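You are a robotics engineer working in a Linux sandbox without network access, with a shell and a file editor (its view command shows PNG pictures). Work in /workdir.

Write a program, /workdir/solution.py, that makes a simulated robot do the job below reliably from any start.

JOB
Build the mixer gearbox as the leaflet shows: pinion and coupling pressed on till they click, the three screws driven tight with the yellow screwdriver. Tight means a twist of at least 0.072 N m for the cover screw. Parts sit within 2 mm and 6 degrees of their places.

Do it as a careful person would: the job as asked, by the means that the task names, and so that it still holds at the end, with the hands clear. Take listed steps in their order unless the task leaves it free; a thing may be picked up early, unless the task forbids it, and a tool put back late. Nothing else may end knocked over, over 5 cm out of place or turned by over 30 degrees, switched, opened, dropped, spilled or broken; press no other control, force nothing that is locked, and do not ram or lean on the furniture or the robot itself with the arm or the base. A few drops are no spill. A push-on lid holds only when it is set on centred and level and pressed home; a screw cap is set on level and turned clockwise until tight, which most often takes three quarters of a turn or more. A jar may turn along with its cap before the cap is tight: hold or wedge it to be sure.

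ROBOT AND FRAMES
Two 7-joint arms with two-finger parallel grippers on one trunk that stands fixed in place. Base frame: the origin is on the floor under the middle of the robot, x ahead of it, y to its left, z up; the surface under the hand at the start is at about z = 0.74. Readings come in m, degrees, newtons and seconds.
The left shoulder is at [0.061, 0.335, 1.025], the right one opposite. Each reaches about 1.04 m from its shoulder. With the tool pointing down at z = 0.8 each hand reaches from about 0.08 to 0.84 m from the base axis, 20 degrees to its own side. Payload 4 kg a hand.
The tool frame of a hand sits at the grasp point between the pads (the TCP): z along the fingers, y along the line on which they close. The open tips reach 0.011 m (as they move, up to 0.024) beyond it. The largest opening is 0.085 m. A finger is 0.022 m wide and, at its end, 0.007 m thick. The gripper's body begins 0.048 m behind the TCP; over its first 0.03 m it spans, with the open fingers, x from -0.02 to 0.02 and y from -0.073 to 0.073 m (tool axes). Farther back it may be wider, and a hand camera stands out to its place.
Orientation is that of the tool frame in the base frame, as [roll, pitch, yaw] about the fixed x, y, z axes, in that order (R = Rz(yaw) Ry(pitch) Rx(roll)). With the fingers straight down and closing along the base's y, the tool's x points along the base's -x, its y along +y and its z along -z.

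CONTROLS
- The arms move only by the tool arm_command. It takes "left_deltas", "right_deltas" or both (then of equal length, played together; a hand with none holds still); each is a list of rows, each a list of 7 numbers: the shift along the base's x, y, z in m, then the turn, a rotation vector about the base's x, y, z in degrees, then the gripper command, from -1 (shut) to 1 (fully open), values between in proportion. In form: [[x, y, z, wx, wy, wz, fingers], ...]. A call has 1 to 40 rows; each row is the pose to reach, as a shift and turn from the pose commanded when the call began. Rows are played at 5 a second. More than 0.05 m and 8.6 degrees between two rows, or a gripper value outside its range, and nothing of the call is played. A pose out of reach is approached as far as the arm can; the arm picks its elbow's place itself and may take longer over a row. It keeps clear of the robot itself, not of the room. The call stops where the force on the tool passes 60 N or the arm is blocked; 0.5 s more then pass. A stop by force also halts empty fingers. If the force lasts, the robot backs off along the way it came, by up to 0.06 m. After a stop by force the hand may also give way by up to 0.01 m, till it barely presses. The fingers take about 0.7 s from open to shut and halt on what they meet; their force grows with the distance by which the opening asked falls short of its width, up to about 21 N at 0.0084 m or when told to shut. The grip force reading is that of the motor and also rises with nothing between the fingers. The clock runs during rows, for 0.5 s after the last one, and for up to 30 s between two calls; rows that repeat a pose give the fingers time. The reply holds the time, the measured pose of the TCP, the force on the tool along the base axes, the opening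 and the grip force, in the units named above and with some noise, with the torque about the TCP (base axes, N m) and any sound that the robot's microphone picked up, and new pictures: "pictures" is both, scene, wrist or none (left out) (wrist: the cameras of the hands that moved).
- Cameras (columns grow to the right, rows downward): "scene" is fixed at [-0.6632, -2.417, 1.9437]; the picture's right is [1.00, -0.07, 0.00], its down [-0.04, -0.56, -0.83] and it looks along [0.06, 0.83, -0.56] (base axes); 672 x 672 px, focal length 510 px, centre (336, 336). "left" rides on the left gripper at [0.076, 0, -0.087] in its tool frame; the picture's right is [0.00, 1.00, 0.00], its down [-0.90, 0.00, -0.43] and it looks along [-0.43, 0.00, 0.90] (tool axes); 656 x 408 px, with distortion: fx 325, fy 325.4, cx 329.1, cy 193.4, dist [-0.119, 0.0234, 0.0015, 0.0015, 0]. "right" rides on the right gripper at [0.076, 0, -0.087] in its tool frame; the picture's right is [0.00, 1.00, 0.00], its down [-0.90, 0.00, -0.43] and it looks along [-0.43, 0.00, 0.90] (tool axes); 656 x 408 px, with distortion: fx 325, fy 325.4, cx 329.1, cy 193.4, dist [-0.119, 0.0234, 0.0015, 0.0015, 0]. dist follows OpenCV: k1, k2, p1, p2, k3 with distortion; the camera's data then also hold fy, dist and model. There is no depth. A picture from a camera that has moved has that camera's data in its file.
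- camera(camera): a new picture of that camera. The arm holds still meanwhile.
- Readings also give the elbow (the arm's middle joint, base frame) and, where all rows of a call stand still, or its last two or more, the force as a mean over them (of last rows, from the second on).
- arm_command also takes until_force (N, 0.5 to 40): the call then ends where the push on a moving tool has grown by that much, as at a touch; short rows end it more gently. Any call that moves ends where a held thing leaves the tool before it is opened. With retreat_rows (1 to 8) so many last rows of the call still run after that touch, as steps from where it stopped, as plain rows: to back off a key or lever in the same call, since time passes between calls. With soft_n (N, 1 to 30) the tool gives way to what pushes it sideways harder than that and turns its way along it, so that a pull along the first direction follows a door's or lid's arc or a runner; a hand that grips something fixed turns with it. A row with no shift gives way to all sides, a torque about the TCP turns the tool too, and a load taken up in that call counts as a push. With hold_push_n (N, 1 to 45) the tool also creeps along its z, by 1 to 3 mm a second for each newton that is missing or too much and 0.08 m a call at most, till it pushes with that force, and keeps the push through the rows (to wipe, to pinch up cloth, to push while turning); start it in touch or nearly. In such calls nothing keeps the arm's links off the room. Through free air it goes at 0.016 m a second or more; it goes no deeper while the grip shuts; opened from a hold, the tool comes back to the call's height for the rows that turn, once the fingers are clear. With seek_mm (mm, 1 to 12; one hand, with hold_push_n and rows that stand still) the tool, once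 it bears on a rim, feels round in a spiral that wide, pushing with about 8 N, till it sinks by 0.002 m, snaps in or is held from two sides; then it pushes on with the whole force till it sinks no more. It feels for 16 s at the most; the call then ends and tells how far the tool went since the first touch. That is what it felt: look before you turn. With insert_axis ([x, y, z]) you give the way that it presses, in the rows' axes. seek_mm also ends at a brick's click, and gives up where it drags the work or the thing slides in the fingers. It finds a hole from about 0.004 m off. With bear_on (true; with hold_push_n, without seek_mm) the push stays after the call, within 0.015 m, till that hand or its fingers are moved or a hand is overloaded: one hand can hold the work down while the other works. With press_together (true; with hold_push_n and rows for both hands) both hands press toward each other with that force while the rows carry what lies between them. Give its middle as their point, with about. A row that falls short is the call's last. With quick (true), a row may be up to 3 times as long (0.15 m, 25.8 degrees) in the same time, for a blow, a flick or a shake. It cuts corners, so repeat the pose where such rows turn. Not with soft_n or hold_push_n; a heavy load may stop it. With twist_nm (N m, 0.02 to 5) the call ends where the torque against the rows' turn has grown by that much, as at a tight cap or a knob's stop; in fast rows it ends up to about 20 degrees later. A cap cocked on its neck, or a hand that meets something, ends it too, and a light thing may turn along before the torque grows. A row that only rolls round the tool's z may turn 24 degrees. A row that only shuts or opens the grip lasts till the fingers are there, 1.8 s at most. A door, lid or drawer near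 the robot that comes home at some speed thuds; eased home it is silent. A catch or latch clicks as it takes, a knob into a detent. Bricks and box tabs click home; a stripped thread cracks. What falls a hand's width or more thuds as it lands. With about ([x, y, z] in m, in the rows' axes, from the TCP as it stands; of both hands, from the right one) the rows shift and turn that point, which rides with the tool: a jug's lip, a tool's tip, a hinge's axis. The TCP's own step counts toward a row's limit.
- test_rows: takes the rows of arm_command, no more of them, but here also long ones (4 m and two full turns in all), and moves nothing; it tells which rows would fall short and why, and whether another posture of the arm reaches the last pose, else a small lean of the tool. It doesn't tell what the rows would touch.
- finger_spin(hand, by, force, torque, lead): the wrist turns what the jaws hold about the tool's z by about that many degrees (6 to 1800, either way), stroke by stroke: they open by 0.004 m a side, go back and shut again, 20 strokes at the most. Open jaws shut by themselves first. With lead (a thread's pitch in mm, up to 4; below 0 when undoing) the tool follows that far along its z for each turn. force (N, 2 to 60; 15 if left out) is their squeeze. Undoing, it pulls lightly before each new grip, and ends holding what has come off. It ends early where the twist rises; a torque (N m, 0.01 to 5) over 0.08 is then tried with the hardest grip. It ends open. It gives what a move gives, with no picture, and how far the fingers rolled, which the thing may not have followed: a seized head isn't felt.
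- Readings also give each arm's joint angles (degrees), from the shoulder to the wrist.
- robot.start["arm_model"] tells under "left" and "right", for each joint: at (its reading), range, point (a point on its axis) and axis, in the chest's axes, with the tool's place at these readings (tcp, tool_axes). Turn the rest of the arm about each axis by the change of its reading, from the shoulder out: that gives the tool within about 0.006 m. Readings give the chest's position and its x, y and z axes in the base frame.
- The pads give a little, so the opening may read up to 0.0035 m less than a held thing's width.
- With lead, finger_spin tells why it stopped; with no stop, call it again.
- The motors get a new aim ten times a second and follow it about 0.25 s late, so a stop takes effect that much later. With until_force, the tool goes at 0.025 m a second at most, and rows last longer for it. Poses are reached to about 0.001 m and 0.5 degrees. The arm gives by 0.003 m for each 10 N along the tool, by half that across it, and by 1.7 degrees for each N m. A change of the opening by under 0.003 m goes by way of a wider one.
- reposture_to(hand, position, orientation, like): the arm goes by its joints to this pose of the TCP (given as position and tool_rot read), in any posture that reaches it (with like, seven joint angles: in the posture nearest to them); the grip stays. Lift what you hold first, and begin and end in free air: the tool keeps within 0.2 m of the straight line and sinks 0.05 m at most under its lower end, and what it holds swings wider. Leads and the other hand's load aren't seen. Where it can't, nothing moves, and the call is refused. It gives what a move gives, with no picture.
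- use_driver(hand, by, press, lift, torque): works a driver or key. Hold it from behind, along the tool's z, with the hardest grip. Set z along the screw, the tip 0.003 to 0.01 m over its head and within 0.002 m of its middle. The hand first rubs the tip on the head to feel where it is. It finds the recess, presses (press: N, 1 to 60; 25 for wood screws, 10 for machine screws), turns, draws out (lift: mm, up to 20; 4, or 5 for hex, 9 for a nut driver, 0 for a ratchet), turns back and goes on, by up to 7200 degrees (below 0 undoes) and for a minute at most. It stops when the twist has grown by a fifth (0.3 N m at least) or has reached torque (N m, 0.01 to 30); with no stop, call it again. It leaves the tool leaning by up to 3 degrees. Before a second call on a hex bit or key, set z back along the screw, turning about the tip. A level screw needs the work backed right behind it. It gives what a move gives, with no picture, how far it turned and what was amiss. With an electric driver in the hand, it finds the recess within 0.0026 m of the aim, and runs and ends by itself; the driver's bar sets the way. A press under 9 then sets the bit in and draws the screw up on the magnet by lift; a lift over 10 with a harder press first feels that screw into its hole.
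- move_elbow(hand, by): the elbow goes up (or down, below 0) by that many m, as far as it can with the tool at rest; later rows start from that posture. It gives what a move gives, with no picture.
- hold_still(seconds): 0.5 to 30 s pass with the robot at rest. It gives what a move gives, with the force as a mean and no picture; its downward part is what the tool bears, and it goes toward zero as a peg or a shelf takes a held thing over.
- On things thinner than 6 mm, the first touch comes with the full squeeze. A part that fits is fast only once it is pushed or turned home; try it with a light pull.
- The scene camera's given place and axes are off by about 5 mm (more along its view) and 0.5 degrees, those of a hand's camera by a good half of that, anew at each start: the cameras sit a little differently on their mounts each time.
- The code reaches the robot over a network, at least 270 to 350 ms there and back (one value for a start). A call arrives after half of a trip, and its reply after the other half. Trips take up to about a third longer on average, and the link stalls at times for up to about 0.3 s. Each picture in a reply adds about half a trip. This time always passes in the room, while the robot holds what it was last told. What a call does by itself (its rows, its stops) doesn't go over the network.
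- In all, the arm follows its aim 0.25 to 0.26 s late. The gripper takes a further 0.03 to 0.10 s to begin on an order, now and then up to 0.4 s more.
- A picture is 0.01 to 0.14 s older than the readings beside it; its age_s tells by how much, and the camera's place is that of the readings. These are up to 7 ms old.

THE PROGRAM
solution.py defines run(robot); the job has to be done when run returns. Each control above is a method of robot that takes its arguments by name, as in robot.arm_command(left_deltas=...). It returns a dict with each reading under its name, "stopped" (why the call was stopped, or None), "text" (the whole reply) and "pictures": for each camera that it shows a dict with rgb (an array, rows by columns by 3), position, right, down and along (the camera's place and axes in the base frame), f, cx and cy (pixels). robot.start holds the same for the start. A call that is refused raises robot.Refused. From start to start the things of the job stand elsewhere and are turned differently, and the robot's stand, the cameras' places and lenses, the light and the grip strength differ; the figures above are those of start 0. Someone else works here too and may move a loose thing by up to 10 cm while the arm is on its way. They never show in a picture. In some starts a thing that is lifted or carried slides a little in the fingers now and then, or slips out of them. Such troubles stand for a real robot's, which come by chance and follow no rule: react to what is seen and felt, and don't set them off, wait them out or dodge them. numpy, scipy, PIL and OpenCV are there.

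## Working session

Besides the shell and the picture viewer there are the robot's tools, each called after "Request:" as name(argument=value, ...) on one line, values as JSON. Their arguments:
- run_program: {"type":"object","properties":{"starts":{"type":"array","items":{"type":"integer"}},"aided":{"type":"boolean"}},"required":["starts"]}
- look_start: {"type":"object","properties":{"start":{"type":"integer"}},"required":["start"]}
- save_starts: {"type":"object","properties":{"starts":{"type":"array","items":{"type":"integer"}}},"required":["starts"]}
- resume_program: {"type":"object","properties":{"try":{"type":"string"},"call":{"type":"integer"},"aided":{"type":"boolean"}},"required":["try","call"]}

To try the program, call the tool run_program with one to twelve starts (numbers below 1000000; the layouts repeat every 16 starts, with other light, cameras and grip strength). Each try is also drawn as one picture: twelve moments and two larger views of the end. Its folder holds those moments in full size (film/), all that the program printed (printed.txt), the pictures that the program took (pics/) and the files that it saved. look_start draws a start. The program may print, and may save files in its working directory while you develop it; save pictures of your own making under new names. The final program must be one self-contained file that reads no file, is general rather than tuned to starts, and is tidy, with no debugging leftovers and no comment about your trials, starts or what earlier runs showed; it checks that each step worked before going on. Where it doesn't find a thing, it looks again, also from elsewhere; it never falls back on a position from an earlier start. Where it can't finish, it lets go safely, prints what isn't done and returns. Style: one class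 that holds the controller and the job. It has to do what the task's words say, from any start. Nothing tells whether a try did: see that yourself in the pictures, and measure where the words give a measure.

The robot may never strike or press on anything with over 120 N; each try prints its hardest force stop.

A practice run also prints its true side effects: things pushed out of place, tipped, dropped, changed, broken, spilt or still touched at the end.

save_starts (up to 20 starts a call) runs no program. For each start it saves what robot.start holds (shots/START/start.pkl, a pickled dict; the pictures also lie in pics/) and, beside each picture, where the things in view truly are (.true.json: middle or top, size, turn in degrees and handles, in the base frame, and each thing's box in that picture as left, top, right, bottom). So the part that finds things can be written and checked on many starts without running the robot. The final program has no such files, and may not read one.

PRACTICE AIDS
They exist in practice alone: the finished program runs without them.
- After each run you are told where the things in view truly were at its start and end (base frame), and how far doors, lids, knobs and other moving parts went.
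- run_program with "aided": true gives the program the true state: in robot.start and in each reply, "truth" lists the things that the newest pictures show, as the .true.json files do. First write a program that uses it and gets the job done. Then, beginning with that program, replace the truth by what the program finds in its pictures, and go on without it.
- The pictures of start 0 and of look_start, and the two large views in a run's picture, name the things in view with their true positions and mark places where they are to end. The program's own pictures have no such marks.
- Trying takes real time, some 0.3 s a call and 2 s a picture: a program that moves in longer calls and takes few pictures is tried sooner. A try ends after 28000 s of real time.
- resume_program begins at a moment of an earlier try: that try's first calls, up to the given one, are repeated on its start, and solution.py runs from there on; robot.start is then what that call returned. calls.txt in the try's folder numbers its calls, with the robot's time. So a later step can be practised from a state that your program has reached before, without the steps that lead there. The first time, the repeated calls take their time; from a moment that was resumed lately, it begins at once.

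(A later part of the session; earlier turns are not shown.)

Request:
run_program(starts=[8], aided=true)

```text
start 8: the program ran to its end; ended at 40 s after 15 calls; force stops 0; side effects: none; picture: runs/003_start8/film.png
truly, at the start (base frame, m): white gear middle [0.282, 0.004, 0.756], turned -164.0 degrees; blue gear middle [0.59, 0.177, 0.767], turned -63.0 degrees; black gear middle [0.275, 0.14, 0.765], turned 19.0 degrees; long bush middle [0.618, -0.084, 0.763], turned -145.0 degrees; short bush middle [0.399, -0.047, 0.759], turned -179.0 degrees; ball bearing middle [0.45, -0.21, 0.759], turned 92.0 degrees; gearbox cover middle [0.512, -0.238, 0.772], turned 32.0 degrees; brass pinion middle [0.552, 0.114, 0.763], turned 70.0 degrees; cover screw middle [0.32, -0.137, 0.763], turned -167.0 degrees; cover screw middle [0.584, -0.12, 0.763], turned -169.0 degrees; cover screw middle [0.302, -0.061, 0.763], turned -112.0 degrees; drive coupling middle [0.454, 0.068, 0.764], turned -79.0 degrees; gear case middle [0.49, -0.05, 0.802], turned -90.0 degrees; green work board middle [0.465, -0.05, 0.752], turned -90.0 degrees; cross screwdriver middle [0.36, -0.315, 0.769], turned -90.0 degrees; leaflet middle [0.795, -0.095, 0.873], turned -101.0 degrees
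truly, at the end (base frame, m): white gear middle [0.282, 0.004, 0.756], turned -164.0 degrees; blue gear middle [0.59, 0.177, 0.767], turned -63.0 degrees; black gear middle [0.275, 0.14, 0.765], turned 19.0 degrees; long bush middle [0.618, -0.084, 0.763], turned -145.0 degrees; short bush middle [0.399, -0.047, 0.759], turned -179.0 degrees; ball bearing middle [0.45, -0.21, 0.759], turned 92.0 degrees; gearbox cover middle [0.512, -0.238, 0.772], turned 32.0 degrees; brass pinion middle [0.552, 0.114, 0.763], turned 70.0 degrees; cover screw middle [0.32, -0.137, 0.763], turned -167.0 degrees; cover screw middle [0.584, -0.12, 0.763], turned -169.0 degrees; cover screw middle [0.302, -0.061, 0.763], turned -112.0 degrees; drive coupling middle [0.454, 0.068, 0.764], turned -79.0 degrees; gear case middle [0.49, -0.05, 0.802], turned -90.0 degrees; green work board middle [0.465, -0.05, 0.752], turned -90.0 degrees; cross screwdriver middle [0.36, -0.315, 0.769], turned -90.0 degrees; leaflet middle [0.795, -0.095, 0.873], turned -101.0 degrees
502, 0.451, 1.0994]
left_tool_rot: [180.0, 0.0, 180.0]
left_force: [0.2, -0.3, 0.7]
left_mean force: [-0.24, -0.25, 0.11]
left_ft_torque: [0.0, 0.01, 0.05]
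left_grip_width: 0.0853
left_gripper_force: 0.0
left_joint angles: [-91.9, 26.2, -100.3, 94.9, 25.7, 90.2, 170.5]
left_elbow: [0.0389, 0.5093, 1.4067]
right_position: [0.5067, -0.0508, 0.9378]
right_tool_rot: [-179.9, -0.1, 179.8]
right_force: [0.0, 0.1, -0.2]
right_mean force: [0.17, 0.3, -0.56]
right_ft_torque: [-0.01, 0.0, 0.01]
right_grip_width: 0.0853
right_gripper_force: 0.1
right_joint angles: [1.6, 49.3, -62.9, 77.3, 43.4, 79.0, 116.0]
right_elbow: [0.3741, -0.3278, 1.3041]
right joints allow a turn about the tool's z of: [360.0, -70.0]
chest position: [0.0001, -0.0, 1.0247]
chest axes: [[1.0, 0.0, 0.0], [0.0, 1.0, 0.0], [0.0, 0.0, 1.0]]
time: 36.9
left_position: [0.3503, 0.451, 1.0995]
left_tool_rot: [180.0, 0.0, 180.0]
left_force: [-0.7, 0.0, -0.2]
left_mean force: [0.08, -0.01, 0.07]
left_ft_torque: [0.01, 0.02, 0.04]
left_grip_width: 0.0853
left_gripper_force: 0.2
left_joint angles: [-91.8, 26.1, -100.3, 94.8, 25.7, 90.2, 170.5]
left_elbow: [0.0389, 0.5093, 1.4067]
right_position: [0.5457, -0.0499, 0.8888]
right_tool_rot: [-179.8, -25.0, 179.7]
right_force: [0.5, -0.2, 0.0]
right_mean force: [0.13, 0.02, -0.12]
right_ft_torque: [0.01, -0.02, 0.02]
right_grip_width: 0.0853
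right_gripper_force: 0.1
right_joint angles: [10.6, 70.1, -59.3, 38.3, 36.5, 106.5, 134.7]
right_elbow: [0.4467, -0.2681, 1.1734]
right joints allow a turn about the tool's z of: [330.0, -40.0]
chest position: [0.0001, -0.0, 1.0247]
chest axes: [[1.0, 0.0, 0.0], [0.0, 1.0, 0.0], [0.0, 0.0, 1.0]]
time: 40.1
left_position: [0.3502, 0.4511, 1.0994]
left_tool_rot: [180.0, 0.0, 180.0]
left_force: [0.1, 0.0, -0.6]
left_mean force: [0.12, -0.01, 0.07]
left_ft_torque: [-0.04, 0.0, -0.03]
left_grip_width: 0.0853
left_gripper_force: 0.1
left_joint angles: [-91.9, 26.1, -100.4, 94.9, 25.7, 90.2, 170.5]
left_elbow: [0.0389, 0.5093, 1.4067]
right_position: [0.4255, -0.0499, 0.9281]
right_tool_rot: [-179.6, 34.9, -179.7]
right_force: [-0.6, -0.3, 0.8]
right_mean force: [0.27, -0.22, 0.1]
right_ft_torque: [0.0, 0.02, -0.03]
right_grip_width: 0.0853
right_gripper_force: 0.1
right_joint angles: [23.7, 25.2, -42.6, 119.9, 72.6, 49.7, 64.4]
right_elbow: [0.2228, -0.27, 1.4065]
right joints allow a turn about the tool's z of: [250.0, -110.0]
chest position: [0.0001, -0.0, 1.0247]
chest axes: [[1.0, 0.0, 0.0], [0.0, 1.0, 0.0], [0.0, 0.0, 1.0]]
```

```bash
cd /workdir; ls -R runs/003_start8 | head -80; head -60 runs/003_start8/printed.txt; cat runs/003_start8/calls.txt
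```

```text
runs/003_start8:
calls.txt
film
film.png
pics
printed.txt
solution.py

runs/003_start8/film:
00_0s.png
01_8s.png
02_8s.png
03_15s.png
04_20s.png
05_20s.png
06_26s.png
07_26s.png
08_33s.png
09_40s.png
10_40s.png
11_40s.png

runs/003_start8/pics:
000_left.json
000_left.png
000_right.json
000_right.png
000_scene.json
000_scene.png
002_right.json
002_right.png
004_right.json
004_right.png
005_right.json
005_right.png
006_right.json
006_right.png
008_right.json
008_right.png
009_right.json
009_right.png
011_right.json
011_right.png
012_right.json
012_right.png
014_right.json
014_right.png
015_right.json
015_right.png
018_right.json
018_right.png
019_right.json
019_right.png
020_right.json
020_right.png
/workdir/runs/003_start8 3.13.15 (main, Aug  5 2026, 12:25:43) [GCC 15.3.0] ['.link', 'solution.py', 'printed.txt', 'pics'] True ['Refused', 'start']
time: 4.4
left_position: [0.3502, 0.451, 1.0994]
left_tool_rot: [180.0, 0.0, 180.0]
left_force: [-0.8, 0.5, 0.1]
left_mean force: [0.02, 0.89, 0.19]
left_ft_torque: [-0.01, 0.02, 0.04]
left_grip_width: 0.0853
left_gripper_force: 0.1
left_joint angles: [-91.9, 26.1, -100.4, 94.9, 25.6, 90.1, 170.5]
left_elbow: [0.0389, 0.5093, 1.4067]
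right_position: [0.4442, -0.3129, 1.1077]
right_tool_rot: [-180.0, 0.0, 180.0]
right_force: [-0.1, 0.7, -0.3]
right_mean force: [0.1, 0.06, 0.02]
right_ft_torque: [-0.02, 0.0, -0.01]
right_grip_width: 0.0853
right_gripper_force: 0.1
right_joint angles: [-48.6, 28.3, -82.8, 82.8, 28.1, 92.8, 148.3]
right_elbow: [0.182, -0.4836, 1.3989]
left joints allow a turn about the tool's z of: [40.0, -360.0]
chest position: [0.0001, -0.0, 1.0247]
chest axes: [[1.0, 0.0, 0.0], [0.0, 1.0, 0.0], [0.0, 0.0, 1.0]]
time: 7.4
left_position: [0.3502, 0.4511, 1.0995]
left_tool_rot: [180.0, 0.0, 180.0]
left_force: [-0.8, 0.5, 0.3]
left_mean force: [0.16, 0.14, 0.19]
left_ft_torque: [-0.03, 0.02, 0.03]
left_grip_width: 0.0853
left_gripper_force: 0.1
left_joint angles: [-91.9, 26.1, -100.3, 94.9, 25.6, 90.1, 170.5]
left_elbow: [0.0389, 0.5093, 1.4067]
right_position: [0.6483, -0.0661, 1.0365]
right_tool_rot: [-179.9, 33.1, 169.1]
right_force: [0.1, 0.3, -0.4]
right_mean force: [0.5, 0.29, -0.22]
right_ft_torque: [-0.03, 0.04, 0.03]
right_grip_width: 0.0853
right_gripper_force: 0.2
right_joint angles: [7.8, 40.3, -52.5, 74.6, 64.4, 70.5, 101.6]
right_elbow: [0.324, -0.3001, 1.3502]
right joints allow a turn about the tool's z of: [350.0, -70.0]
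chest position: [0.0001, -0.0, 1.0247]
chest axes: [[1.0, 0.0, 0.0], [0.0, 1.0, 0.0], [0.0, 0.0, 1.0]]
time: 9.9
left_position: [0.3502, 0.4511, 1.0995]
left_tool_rot: [180.0, 0.0, 180.0]
left_force: [-0.4, -0.1, 0.3]
left_mean force: [-0.24, -0.07, -0.11]
left_ft_torque: [-0.03, -0.01, -0.02]
left_grip_width: 0.0853
left_gripper_force: 0.0
left_joint angles: [-91.9, 26.1, -100.3, 94.9, 25.6, 90.1, 170.5]
left_elbow: [0.0389, 0.5093, 1.4067]
right_position: [0.7652, -0.2241, 1.0428]
right_tool_rot: [-179.9, 33.1, 169.1]
right_force: [-0.3, 0.4, -0.1]
right_mean force: [0.34, -0.56, -0.21]
right_ft_torque: [0.03, -0.01, 0.0]
1 4.4 s arm_command
2 7.4 s arm_command
3 9.9 s arm_command
4 12.1 s arm_command
5 14.2 s arm_command
6 17.6 s arm_command
7 19.9 s arm_command
8 22.3 s arm_command
9 25.2 s arm_command
10 27.5 s arm_command
11 29.7 s arm_command
12 32.8 s arm_command
13 34.6 s arm_command
14 36.9 s arm_command
15 40.1 s arm_command
```

View /workdir/runs/003_start8/film.png

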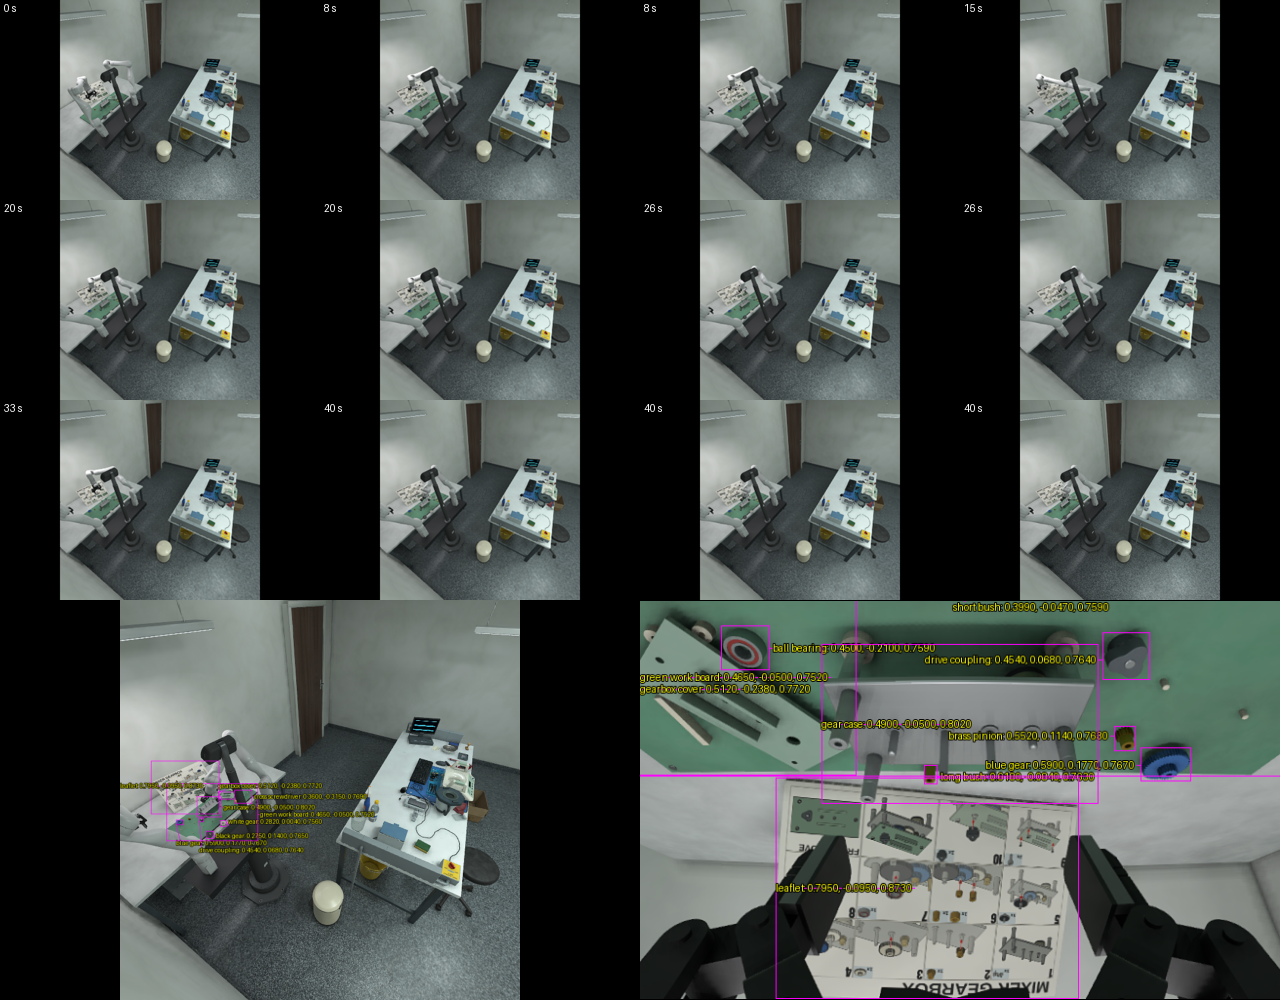

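```bash
cd /workdir; mkdir -p dev; cat > dev/mont.py <<'EOF'
import sys
from PIL import Image, ImageDraw
# usage: mont.py out cols scale rot files...
out,cols,scale,rot=sys.argv[1],int(sys.argv[2]),float(sys.argv[3]),int(sys.argv[4])
fs=sys.argv[5:]
ims=[Image.open(f).convert('RGB').rotate(rot) for f in fs]
w,h=int(max(i.width for i in ims)*scale),int(max(i.height for i in ims)*scale)
W=Image.new('RGB',(w*cols,h*((len(ims)+cols-1)//cols)))
for i,(im,f) in enumerate(zip(ims,fs)):
    im=im.resize((int(im.width*scale),int(im.height*scale)),Image.LANCZOS); ImageDraw.Draw(im).text((3,3),'/'.join(f.split('/')[-1:]),fill=(255,0,0))
    W.paste(im,(w*(i%cols),h*(i//cols)))
W.save(out)
EOF
cd runs/003_start8/pics; python3 ../../../dev/mont.py /tmp/a.png 1 2.5 180 002_right.png; python3 ../../../dev/mont.py /tmp/b.png 3 1 180 006_right.png 005_right.png 004_right.png 011_right.png 009_right.png 008_right.png 015_right.png 014_right.png 012_right.png;  python3 ../../../dev/mont.py /tmp/c.png 2 1.5 180 018_right.png 019_right.png 020_right.png
```

```text
(no output)
```

View /tmp/a.png

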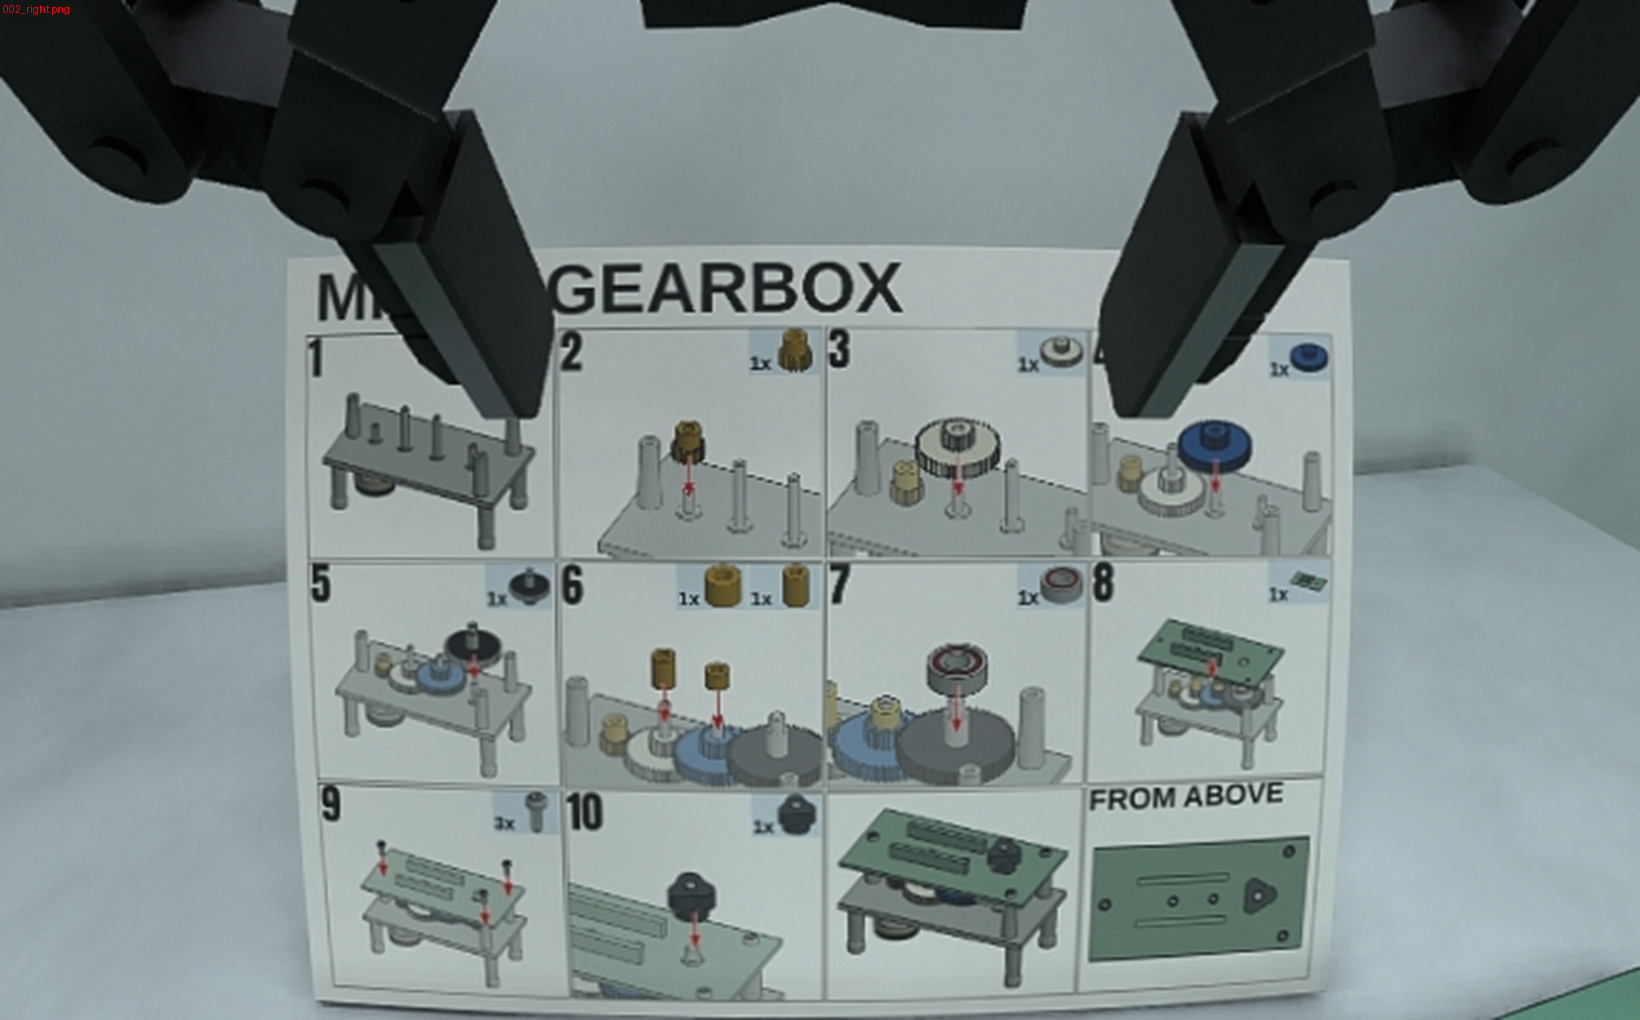

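View /tmp/b.png

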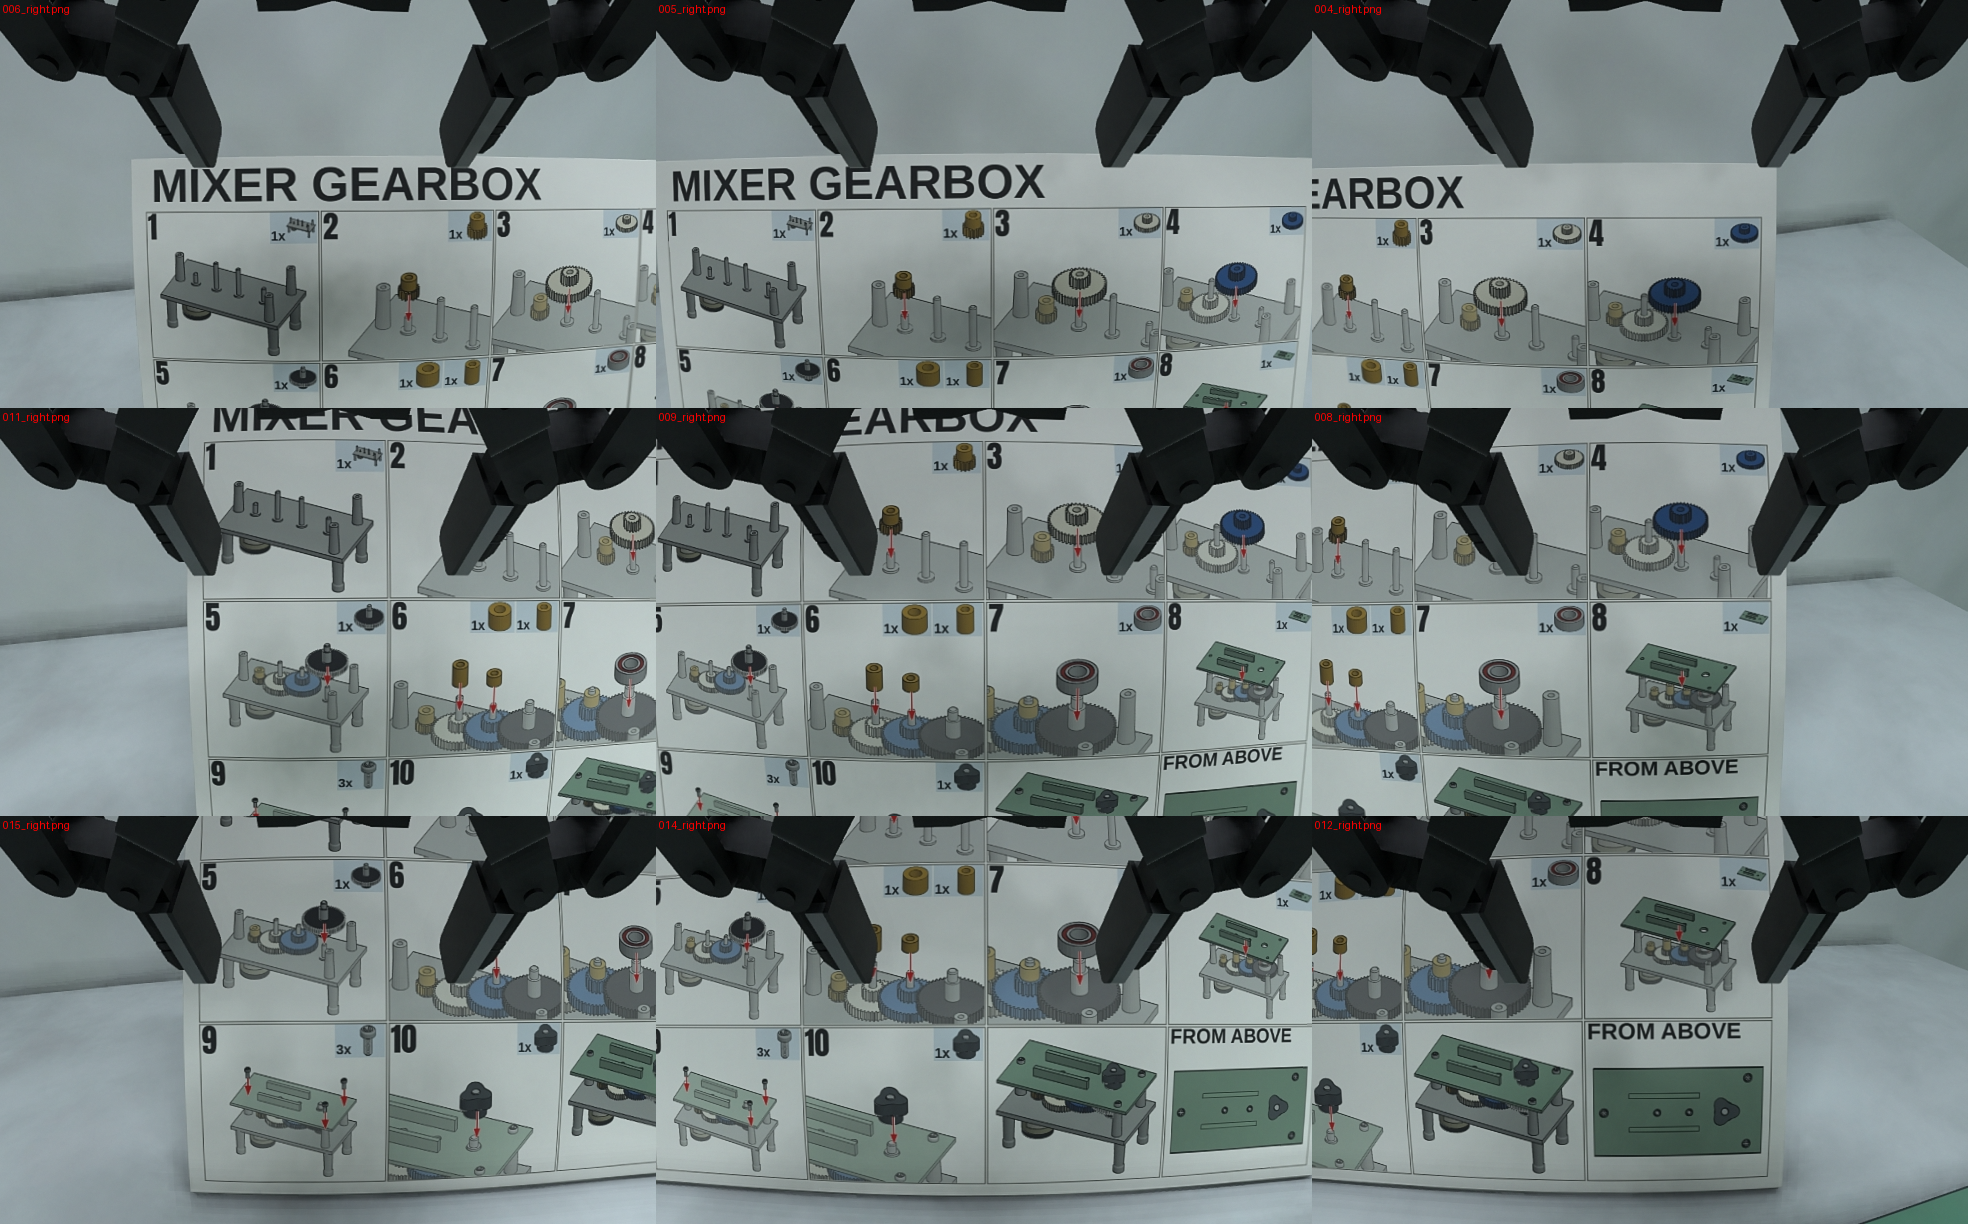

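View /tmp/c.png

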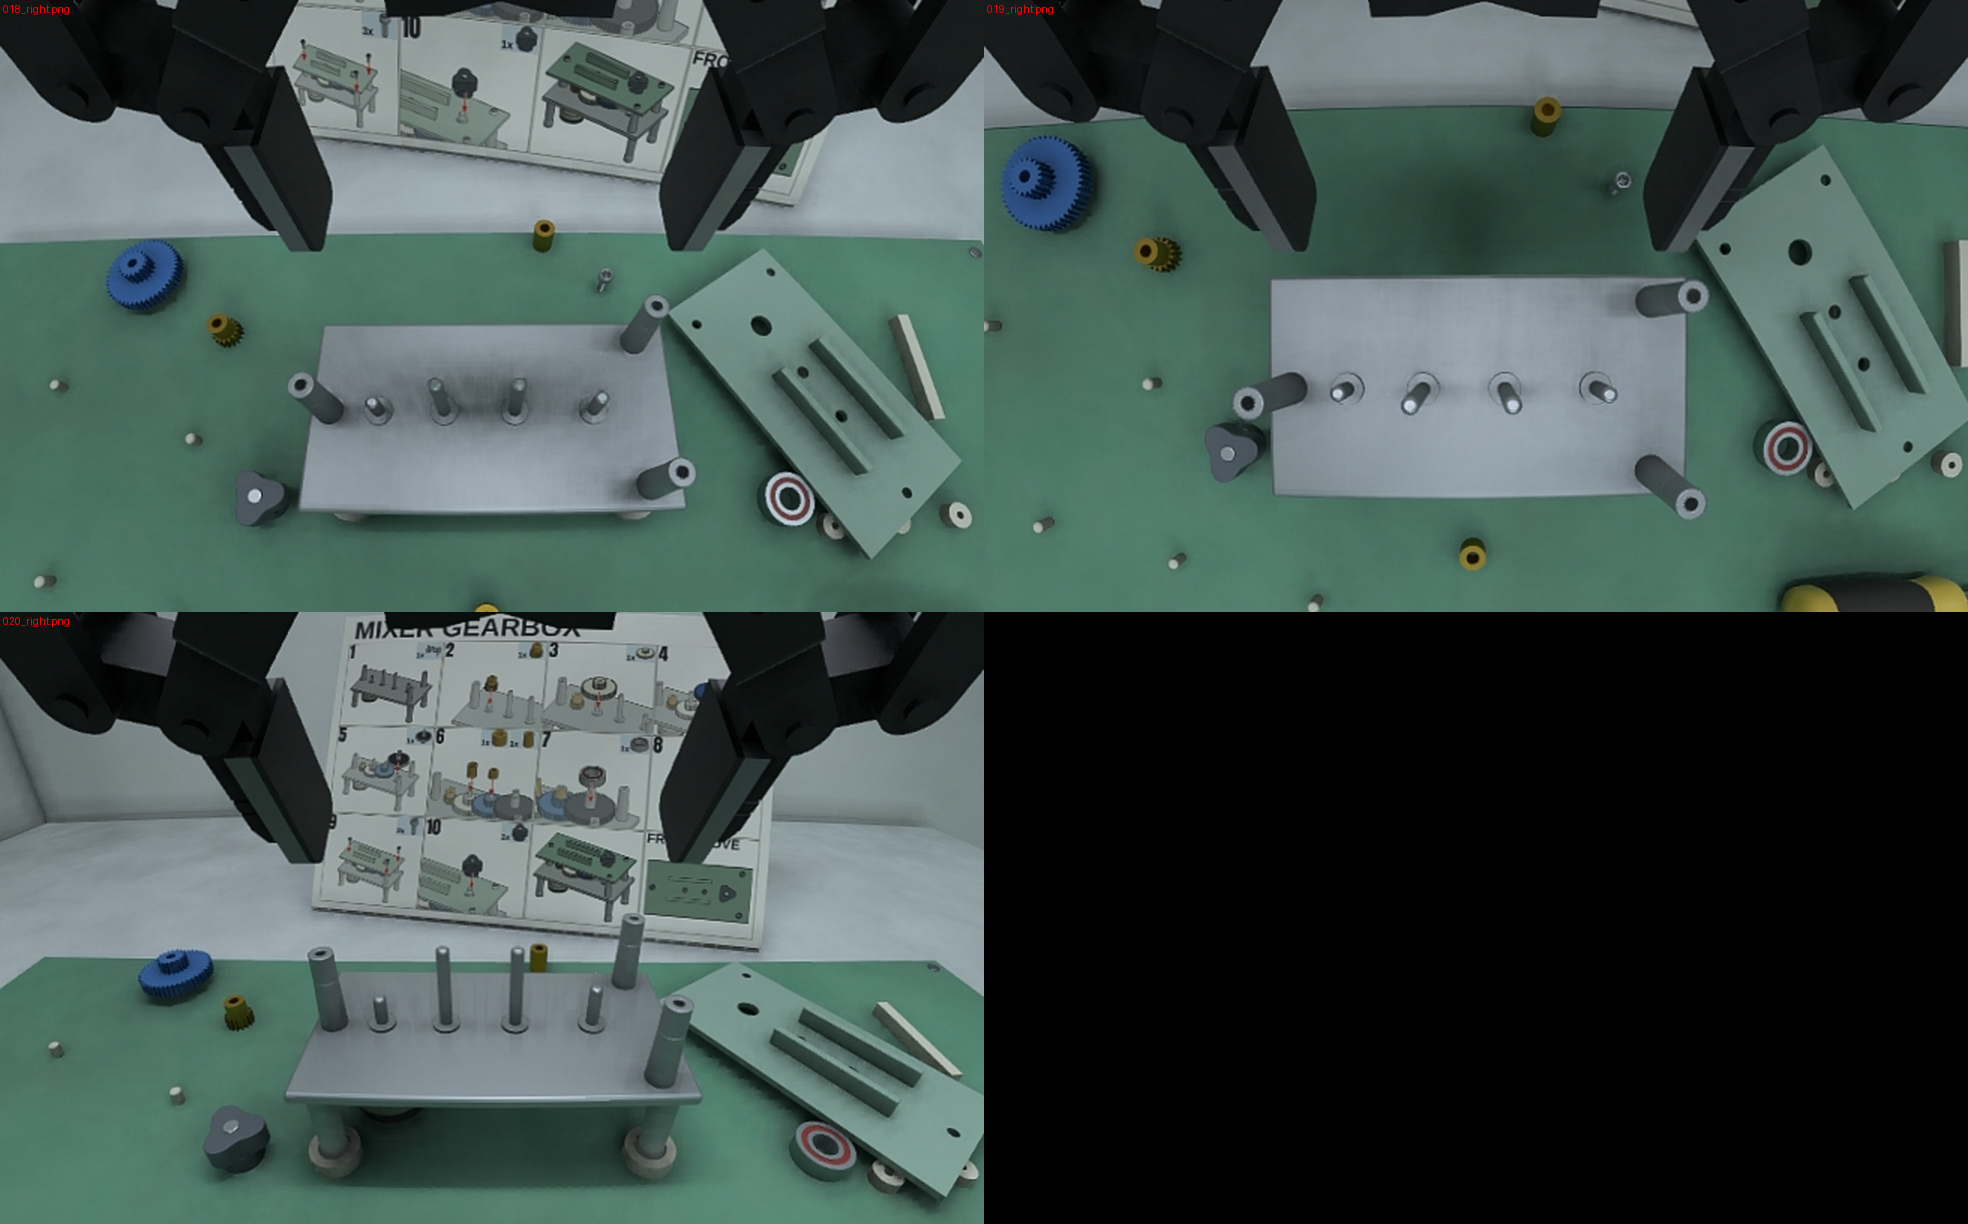

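```bash
cd /workdir
cat > dev/core.py <<'EOF'
import numpy as np, pickle, time
from scipy.spatial.transform import Rotation as Rot
DOWN=np.diag([-1.,1,-1])
def rot(ax,a):
    if isinstance(ax,str): ax=np.eye(3)['xyz'.index(ax)]
    ax=np.array(ax,float); return Rot.from_rotvec(ax/np.linalg.norm(ax)*a,degrees=True).as_matrix()
def ori(psi,pitch=0): return rot('z',psi)@rot('y',pitch)@DOWN
class B:
    def __init__(s,robot):
        s.r=robot; s.last=robot.start; s.g={'left':1,'right':1}; s.n=0; s.t0=time.time()
    def pose(s,h):
        return np.array(s.last[h+'_position']),Rot.from_euler('xyz',s.last[h+'_tool_rot'],degrees=True).as_matrix()
    def show(s,h,tag=''):
        L=s.last
        std=('time','left_','right_','chest','left joints','right joints')
        extra=[l for l in L['text'].split('\n') if not l.startswith(std)]
        print(tag,'t',L['time'],'rt %.0f'%(time.time()-s.t0),h,L[h+'_position'],L[h+'_tool_rot'],'F',L.get(h+'_mean force',L[h+'_force']),'T',L[h+'_ft_torque'],'w',L[h+'_grip_width'],L[h+'_gripper_force'],'stop',L['stopped'],extra,flush=True)
    def cmd(s,h,rows,tag='',**k):
        s.last=s.r.arm_command(**{h+'_deltas':[[float(x) for x in r] for r in rows]},**k)
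        s.show(h,tag); return s.last
    def move(s,h,p,R,g=None,step=0.04,hold=2,tag='',**k):
        p0,R0=s.pose(h)
        if g is not None: s.g[h]=g
        d=np.array(p)-p0; w=Rot.from_matrix(R@R0.T).as_rotvec(degrees=True)
        n=int(max(np.linalg.norm(d)/step,np.linalg.norm(w)/8))+1
        rows=[list(d*(i+1)/n)+list(w*(i+1)/n)+[s.g[h]] for i in range(n)]
        rows+=rows[-1:]*hold
        return s.cmd(h,rows,tag,**k)
    def rel(s,h,d,w=(0,0,0),n=1,g=None,hold=0,tag='',**k):
        if g is not None: s.g[h]=g
        d=np.array(d,float); w=np.array(w,float)
        rows=[list(d*(i+1)/n)+list(w*(i+1)/n)+[s.g[h]] for i in range(n)]
        rows+=rows[-1:]*hold
        return s.cmd(h,rows,tag,**k)
    def keep(s,h,name=None):
        s.n+=1
        pickle.dump({'pic':s.last['pictures'][h],'hand':h,'read':{k:v for k,v in s.last.items() if k not in('pictures','text')}},open(f'v_{s.n:03d}_{name or h}.pkl','wb'))
    def snap(s,h,name=None):
        r=s.r.camera(camera=h); s.last={**s.last,**r}; s.keep(h,name)
    def look(s,h,target,dist,R,name=None,up=0.15):
        al=R@np.array([-0.43,0,0.9]); dn=R@np.array([-0.9,0,-0.43])
        cam=np.array(target)-dist*(al-up*dn)
        s.move(h,cam-R@np.array([0.076,0,-0.087]),R,pictures='wrist'); s.keep(h,name)
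    def truth(s):
        for t in s.last.get('truth',[]): print('    ',t['name'],t['centre'],t['yaw'],t['tilt'],t['foot_top_z'])
EOF
cat > solution.py <<'EOF'
import sys; sys.path.insert(0,'/workdir/dev')
from core import *
def run(robot):
    b=B(robot)
    c=np.array([0.59,-0.1,0.83])
    b.move('left',[0.35,0.45,1.1],DOWN)
    print(robot.test_rows(right_deltas=[[0.1,0,0,0,0,0,1],[0.4,0,0,0,0,0,1]]))
    print(robot.test_rows(right_deltas=[[0.0,0,0,0,0,-90,1],[0.0,0,0,0,0,-170,1]]))
    for psi,pitch,d in [(0,0,.22),(0,20,.2),(0,-25,.22),(-45,0,.2),(-90,0,.2),(-90,20,.2),(-90,-20,.22),(-135,0,.2),(-180,0,.2),(-225,0,.2),(-270,0,.2),(-180,15,.2),(-90,0,.25),(0,0,.3)]:
        b.look('right',c,d,ori(psi,pitch),'case')
    print(robot.camera(camera='right').keys())
    b.truth()
    b.move('right',[0.35,-0.45,1.1],DOWN)
    for psi,pitch,d in [(0,0,.22),(0,-25,.22),(45,0,.2),(90,0,.2),(90,20,.2),(135,0,.2),(90,0,.25),(0,0,.3)]:
        b.look('left',c,d,ori(psi,pitch),'case')
EOF
```

```text
(no output)
```

Request:
run_program(starts=[13], aided=true)

```text
start 13: the program ran to its end; ended at 76 s after 27 calls; force stops 0; side effects: none; picture: runs/004_start13/film.png
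truly, at the start (base frame, m): white gear middle [0.41, 0.094, 0.763], turned 37.0 degrees; blue gear middle [0.555, 0.097, 0.767], turned -95.0 degrees; black gear middle [0.49, 0.235, 0.78], turned 20.0 degrees; long bush middle [0.554, 0.226, 0.763], turned -113.0 degrees; short bush middle [0.643, 0.226, 0.759], turned 170.0 degrees; ball bearing middle [0.405, -0.08, 0.759], turned 117.0 degrees; gearbox cover middle [0.619, -0.345, 0.772], turned -84.0 degrees; brass pinion middle [0.716, -0.01, 0.763], turned -41.0 degrees; cover screw middle [0.696, -0.178, 0.763], turned -41.0 degrees; cover screw middle [0.686, -0.035, 0.763], turned 57.0 degrees; cover screw middle [0.502, -0.393, 0.763], turned 146.0 degrees; drive coupling middle [0.409, -0.203, 0.764], turned 40.0 degrees; gear case middle [0.59, -0.1, 0.802], turned -90.0 degrees; cross screwdriver middle [0.46, -0.365, 0.769], turned -90.0 degrees; green work board middle [0.565, -0.1, 0.752], turned -90.0 degrees; leaflet middle [0.858, -0.157, 0.873], turned -87.0 degrees
truly, at the end (base frame, m): white gear middle [0.41, 0.094, 0.763], turned 37.0 degrees; blue gear middle [0.555, 0.097, 0.767], turned -95.0 degrees; black gear middle [0.49, 0.235, 0.78], turned 20.0 degrees; long bush middle [0.554, 0.226, 0.763], turned -113.0 degrees; short bush middle [0.643, 0.226, 0.759], turned 170.0 degrees; ball bearing middle [0.405, -0.08, 0.759], turned 117.0 degrees; gearbox cover middle [0.619, -0.345, 0.772], turned -84.0 degrees; brass pinion middle [0.716, -0.01, 0.763], turned -41.0 degrees; cover screw middle [0.696, -0.178, 0.763], turned -41.0 degrees; cover screw middle [0.686, -0.035, 0.763], turned 57.0 degrees; cover screw middle [0.502, -0.393, 0.763], turned 146.0 degrees; drive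 coupling middle [0.409, -0.203, 0.764], turned 40.0 degrees; gear case middle [0.59, -0.1, 0.802], turned -90.0 degrees; green work board middle [0.565, -0.1, 0.752], turned -90.0 degrees; leaflet middle [0.858, -0.157, 0.873], turned -87.0 degrees; cross screwdriver middle [0.46, -0.365, 0.769], turned -90.0 degrees
[-179.9, -0.2, 179.9] F [-0.16, -0.33, -0.26] T [0.0, 0.01, 0.01] w 0.085 0.1 stop None []
dict_keys(['stopped', 'text', 'taken', 'truth', 'pictures'])
     white gear [0.41, 0.094, 0.763] 37.0 0 [0.754, 0.771]
     blue gear [0.555, 0.097, 0.767] -95.0 0 [0.754, 0.78]
     black gear [0.49, 0.235, 0.78] 20.0 0 [0.754, 0.805]
     long bush [0.554, 0.226, 0.763] -113.0 0 [0.754, 0.772]
     short bush [0.643, 0.226, 0.759] 170.0 0 [0.754, 0.763]
     ball bearing [0.405, -0.08, 0.759] 117.0 0 [0.754, 0.764]
     gearbox cover [0.619, -0.345, 0.772] -84.0 0 [0.764, 0.78]
     brass pinion [0.716, -0.01, 0.763] -41.0 0 [0.754, 0.772]
     cover screw [0.696, -0.178, 0.763] -41.0 0 [0.754, 0.772]
     cover screw [0.686, -0.035, 0.763] 57.0 0 [0.754, 0.772]
     cover screw [0.502, -0.393, 0.763] 146.0 0 [0.754, 0.772]
     drive coupling [0.409, -0.203, 0.764] 40.0 0 [0.754, 0.775]
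     gear case [0.59, -0.1, 0.802] -90.0 0 [0.754, 0.85]
     green work board [0.565, -0.1, 0.752] -90.0 0 [0.74, 0.764]
     leaflet [0.858, -0.157, 0.873] -87.0 0 [0.74, 1.005]
     cross screwdriver [0.46, -0.365, 0.769] -90.0 0 [0.754, 0.785]
 t 49.9 rt 37 right [0.3488, -0.4485, 1.0993] [179.9, 0.1, 179.9] F [-0.81, -0.59, 0.1] T [0.03, 0.05, 0.01] w 0.085 0.0 stop None []
 t 54.8 rt 40 left [0.6021, -0.0995, 0.9561] [-180.0, 0.0, 180.0] F [-0.02, -0.22, 0.14] T [0.02, -0.05, -0.04] w 0.085 0.1 stop None []
 t 57.5 rt 42 left [0.5459, -0.0989, 0.9473] [179.9, 25.2, 179.9] F [-0.2, 0.24, -0.06] T [0.04, 0.0, 0.0] w 0.085 0.0 stop None []
 t 60.3 rt 44 left [0.6029, -0.0881, 0.9354] [-180.0, 0.0, -134.9] F [0.17, 0.03, 0.05] T [0.0, 0.03, 0.0] w 0.085 0.0 stop None []
 t 63.0 rt 47 left [0.5891, -0.0832, 0.9373] [-179.8, -0.1, -90.0] F [-0.2, -0.05, 0.25] T [0.03, -0.01, -0.01] w 0.085 0.1 stop None []
 t 65.1 rt 48 left [0.5907, -0.0477, 0.9248] [179.9, -20.1, -90.3] F [0.17, 0.05, -0.22] T [-0.01, 0.01, 0.02] w 0.085 0.1 stop None []
 t 68.0 rt 51 left [0.5767, -0.0881, 0.934] [-179.8, -0.2, -44.9] F [-0.29, -0.1, 0.66] T [-0.01, 0.0, 0.0] w 0.085 0.0 stop None []
 t 70.7 rt 54 left [0.5911, -0.0979, 0.9845] [180.0, 0.3, -90.0] F [-0.12, 0.39, 0.24] T [-0.01, 0.01, 0.0] w 0.085 0.1 stop None []
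 t 75.3 rt 58 left [0.5825, -0.098, 1.0081] [-179.7, -0.2, -138.7] F [-1.3, -0.1, -0.2] T [0.03, 0.01, -0.01] w 0.085 0.0 stop None ['left hand out of reach, approached as far as the arm can: row 7 (row 7: joint 4 at its end (1 is at the shoulder); short by 0.004 m and 4.0 degrees)']
```

```bash
cd /workdir; head -20 runs/004_start13/printed.txt | cut -c1-700; cd runs/004_start13/pics; ls | grep png | tr '\n' ' '; python3 ../../../dev/mont.py /tmp/a.png 3 1 0 $(ls *right.png | sed -n '2p;3p;4p;6p;7p;8p;10p;12p;13p')
```

```text
 t 4.3 rt 2 left [0.3498, 0.4496, 1.0998] [-180.0, 0.0, 180.0] F [-0.32, 0.99, -0.31] T [-0.02, -0.01, -0.05] w 0.085 0.0 stop None []
{'stopped': None, 'text': 'right hand would fall short: row 2 (row 2: joint 4 at its end (1 is at the shoulder); short by 0.194 m and 0.0 degrees; no clear posture reaches the last pose from here)', 'right hand would fall short': 'row 2 (row 2: joint 4 at its end (1 is at the shoulder); short by 0.194 m and 0.0 degrees; no clear posture reaches the last pose from here)', 'truth': [{'name': 'white gear', 'centre': [0.41, 0.094, 0.763], 'size': [0.043, 0.043, 0.018], 'yaw': 37.0, 'tilt': 0, 'foot_top_z': [0.754, 0.771]}, {'name': 'blue gear', 'centre': [0.555, 0.097, 0.767], 'size': [0.047, 0.047, 0.026], 'yaw': -95.0, 'tilt': 0, 'foot_top_z': [0.754, 0.78]}, {'name': 'black gear', 'centre': [
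{'stopped': None, 'text': 'every row is in reach', 'every row is in reach': '', 'truth': [{'name': 'white gear', 'centre': [0.41, 0.094, 0.763], 'size': [0.043, 0.043, 0.018], 'yaw': 37.0, 'tilt': 0, 'foot_top_z': [0.754, 0.771]}, {'name': 'blue gear', 'centre': [0.555, 0.097, 0.767], 'size': [0.047, 0.047, 0.026], 'yaw': -95.0, 'tilt': 0, 'foot_top_z': [0.754, 0.78]}, {'name': 'black gear', 'centre': [0.49, 0.235, 0.78], 'size': [0.053, 0.053, 0.052], 'yaw': 20.0, 'tilt': 0, 'foot_top_z': [0.754, 0.805]}, {'name': 'long bush', 'centre': [0.554, 0.226, 0.763], 'size': [0.013, 0.013, 0.018], 'yaw': -113.0, 'tilt': 0, 'foot_top_z': [0.754, 0.772]}, {'name': 'short bush', 'centre': [0.643, 0.22
 t 7.3 rt 6 right [0.6005, -0.0993, 0.9563] [-180.0, 0.0, 180.0] F [0.41, 0.27, -0.23] T [0.01, -0.01, -0.01] w 0.085 0.0 stop None []
 t 9.5 rt 8 right [0.6351, -0.1002, 0.9289] [-179.9, -16.9, 179.9] F [0.6, -0.6, 0.6] T [0.02, 0.02, 0.04] w 0.085 0.1 stop None ['right hand out of reach, approached as far as the arm can: row 3 (row 3: joint 6 at its end (1 is at the shoulder); short by 0.008 m and 3.0 degrees)']
 t 12.7 rt 10 right [0.5495, -0.1004, 0.9458] [-180.0, 24.6, 179.9] F [0.06, -0.24, -0.14] T [-0.02, 0.03, -0.01] w 0.085 0.1 stop None []
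 t 15.5 rt 13 right [0.6015, -0.1114, 0.9377] [180.0, 0.2, 135.4] F [0.1, -0.28, 0.55] T [-0.02, -0.01, 0.0] w 0.085 0.1 stop None []
 t 18.2 rt 15 right [0.5894, -0.1182, 0.9354] [179.9, 0.2, 89.9] F [-0.24, -0.01, -0.02] T [0.02, 0.03, -0.03] w 0.085 0.0 stop None []
 t 20.2 rt 16 right [0.5909, -0.1524, 0.924] [-179.9, -20.0, 89.8] F [0.05, 0.0, 0.11] T [-0.01, 0.01, -0.03] w 0.085 0.1 stop None []
 t 22.9 rt 19 right [0.5883, -0.0669, 0.9516] [180.0, 19.6, 89.9] F [-0.11, 0.26, 0.59] T [-0.01, 0.03, -0.02] w 0.085 0.2 stop None []
 t 25.8 rt 21 right [0.5784, -0.1127, 0.9357] [-179.9, 0.3, 45.4] F [0.2, -0.28, -0.01] T [-0.01, 0.02, 0.02] w 0.085 0.1 stop None []
 t 28.4 rt 23 right [0.5728, -0.1007, 0.9362] [179.9, 0.0, -0.4] F [-0.07, -0.13, 0.11] T [-0.02, 0.01, 0.0] w 0.085 0.2 stop None []
 t 31.1 rt 25 right [0.5792, -0.0863, 0.936] [-179.9, 0.1, -44.7] F [-0.02, 0.25, -0.02] T [-0.02, 0.0, 0.0] w 0.085 0.1 stop None []
 t 33.8 rt 27 right [0.5904, -0.0836, 0.9353] [-180.0, -0.2, -90.1] F [0.22, 0.25, -0.12] T [0.01, -0.02, 0.0] w 0.085 0.2 stop None []
 t 37.6 rt 29 right [0.5469, -0.0997, 0.9281] [179.7, -14.9, 0.0] F [-0.03, -0.42, 0.01] T [0.0, 0.0, 0.02] w 0.085 0.1 stop None []
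 t 41.5 rt 32 right [0.5882, -0.1021, 0.984] [-179.9, 0.1, 90.0] F [-0.06, -0.35, 0.14] T [0.0, 0.0, 0.0] w 0.085 0.1 stop None []
 t 45.4 rt 34 right [0.5784, -0.1013, 1.0323] [-179.9, -0.2, 179.9] F [-0.16, -0.33, -0.26] T [0.0, 0.01, 0.01] w 0.085 0.1 stop None []
dict_keys(['stopped', 'text', 'taken', 'truth', 'pictures'])
     white gear [0.41, 0.094, 0.763] 37.0 0 [0.754, 0.771]
     blue gear [0.555, 0.097, 0.767] -95.0 0 [0.754, 0.78]
000_left.png 000_right.png 000_scene.png 005_right.png 006_right.png 007_right.png 009_right.png 010_right.png 012_right.png 013_right.png 014_right.png 016_right.png 017_right.png 018_right.png 020_right.png 021_right.png 023_right.png 024_right.png 027_left.png 028_left.png 030_left.png 031_left.png 033_left.png 034_left.png 035_left.png 037_left.png 
```

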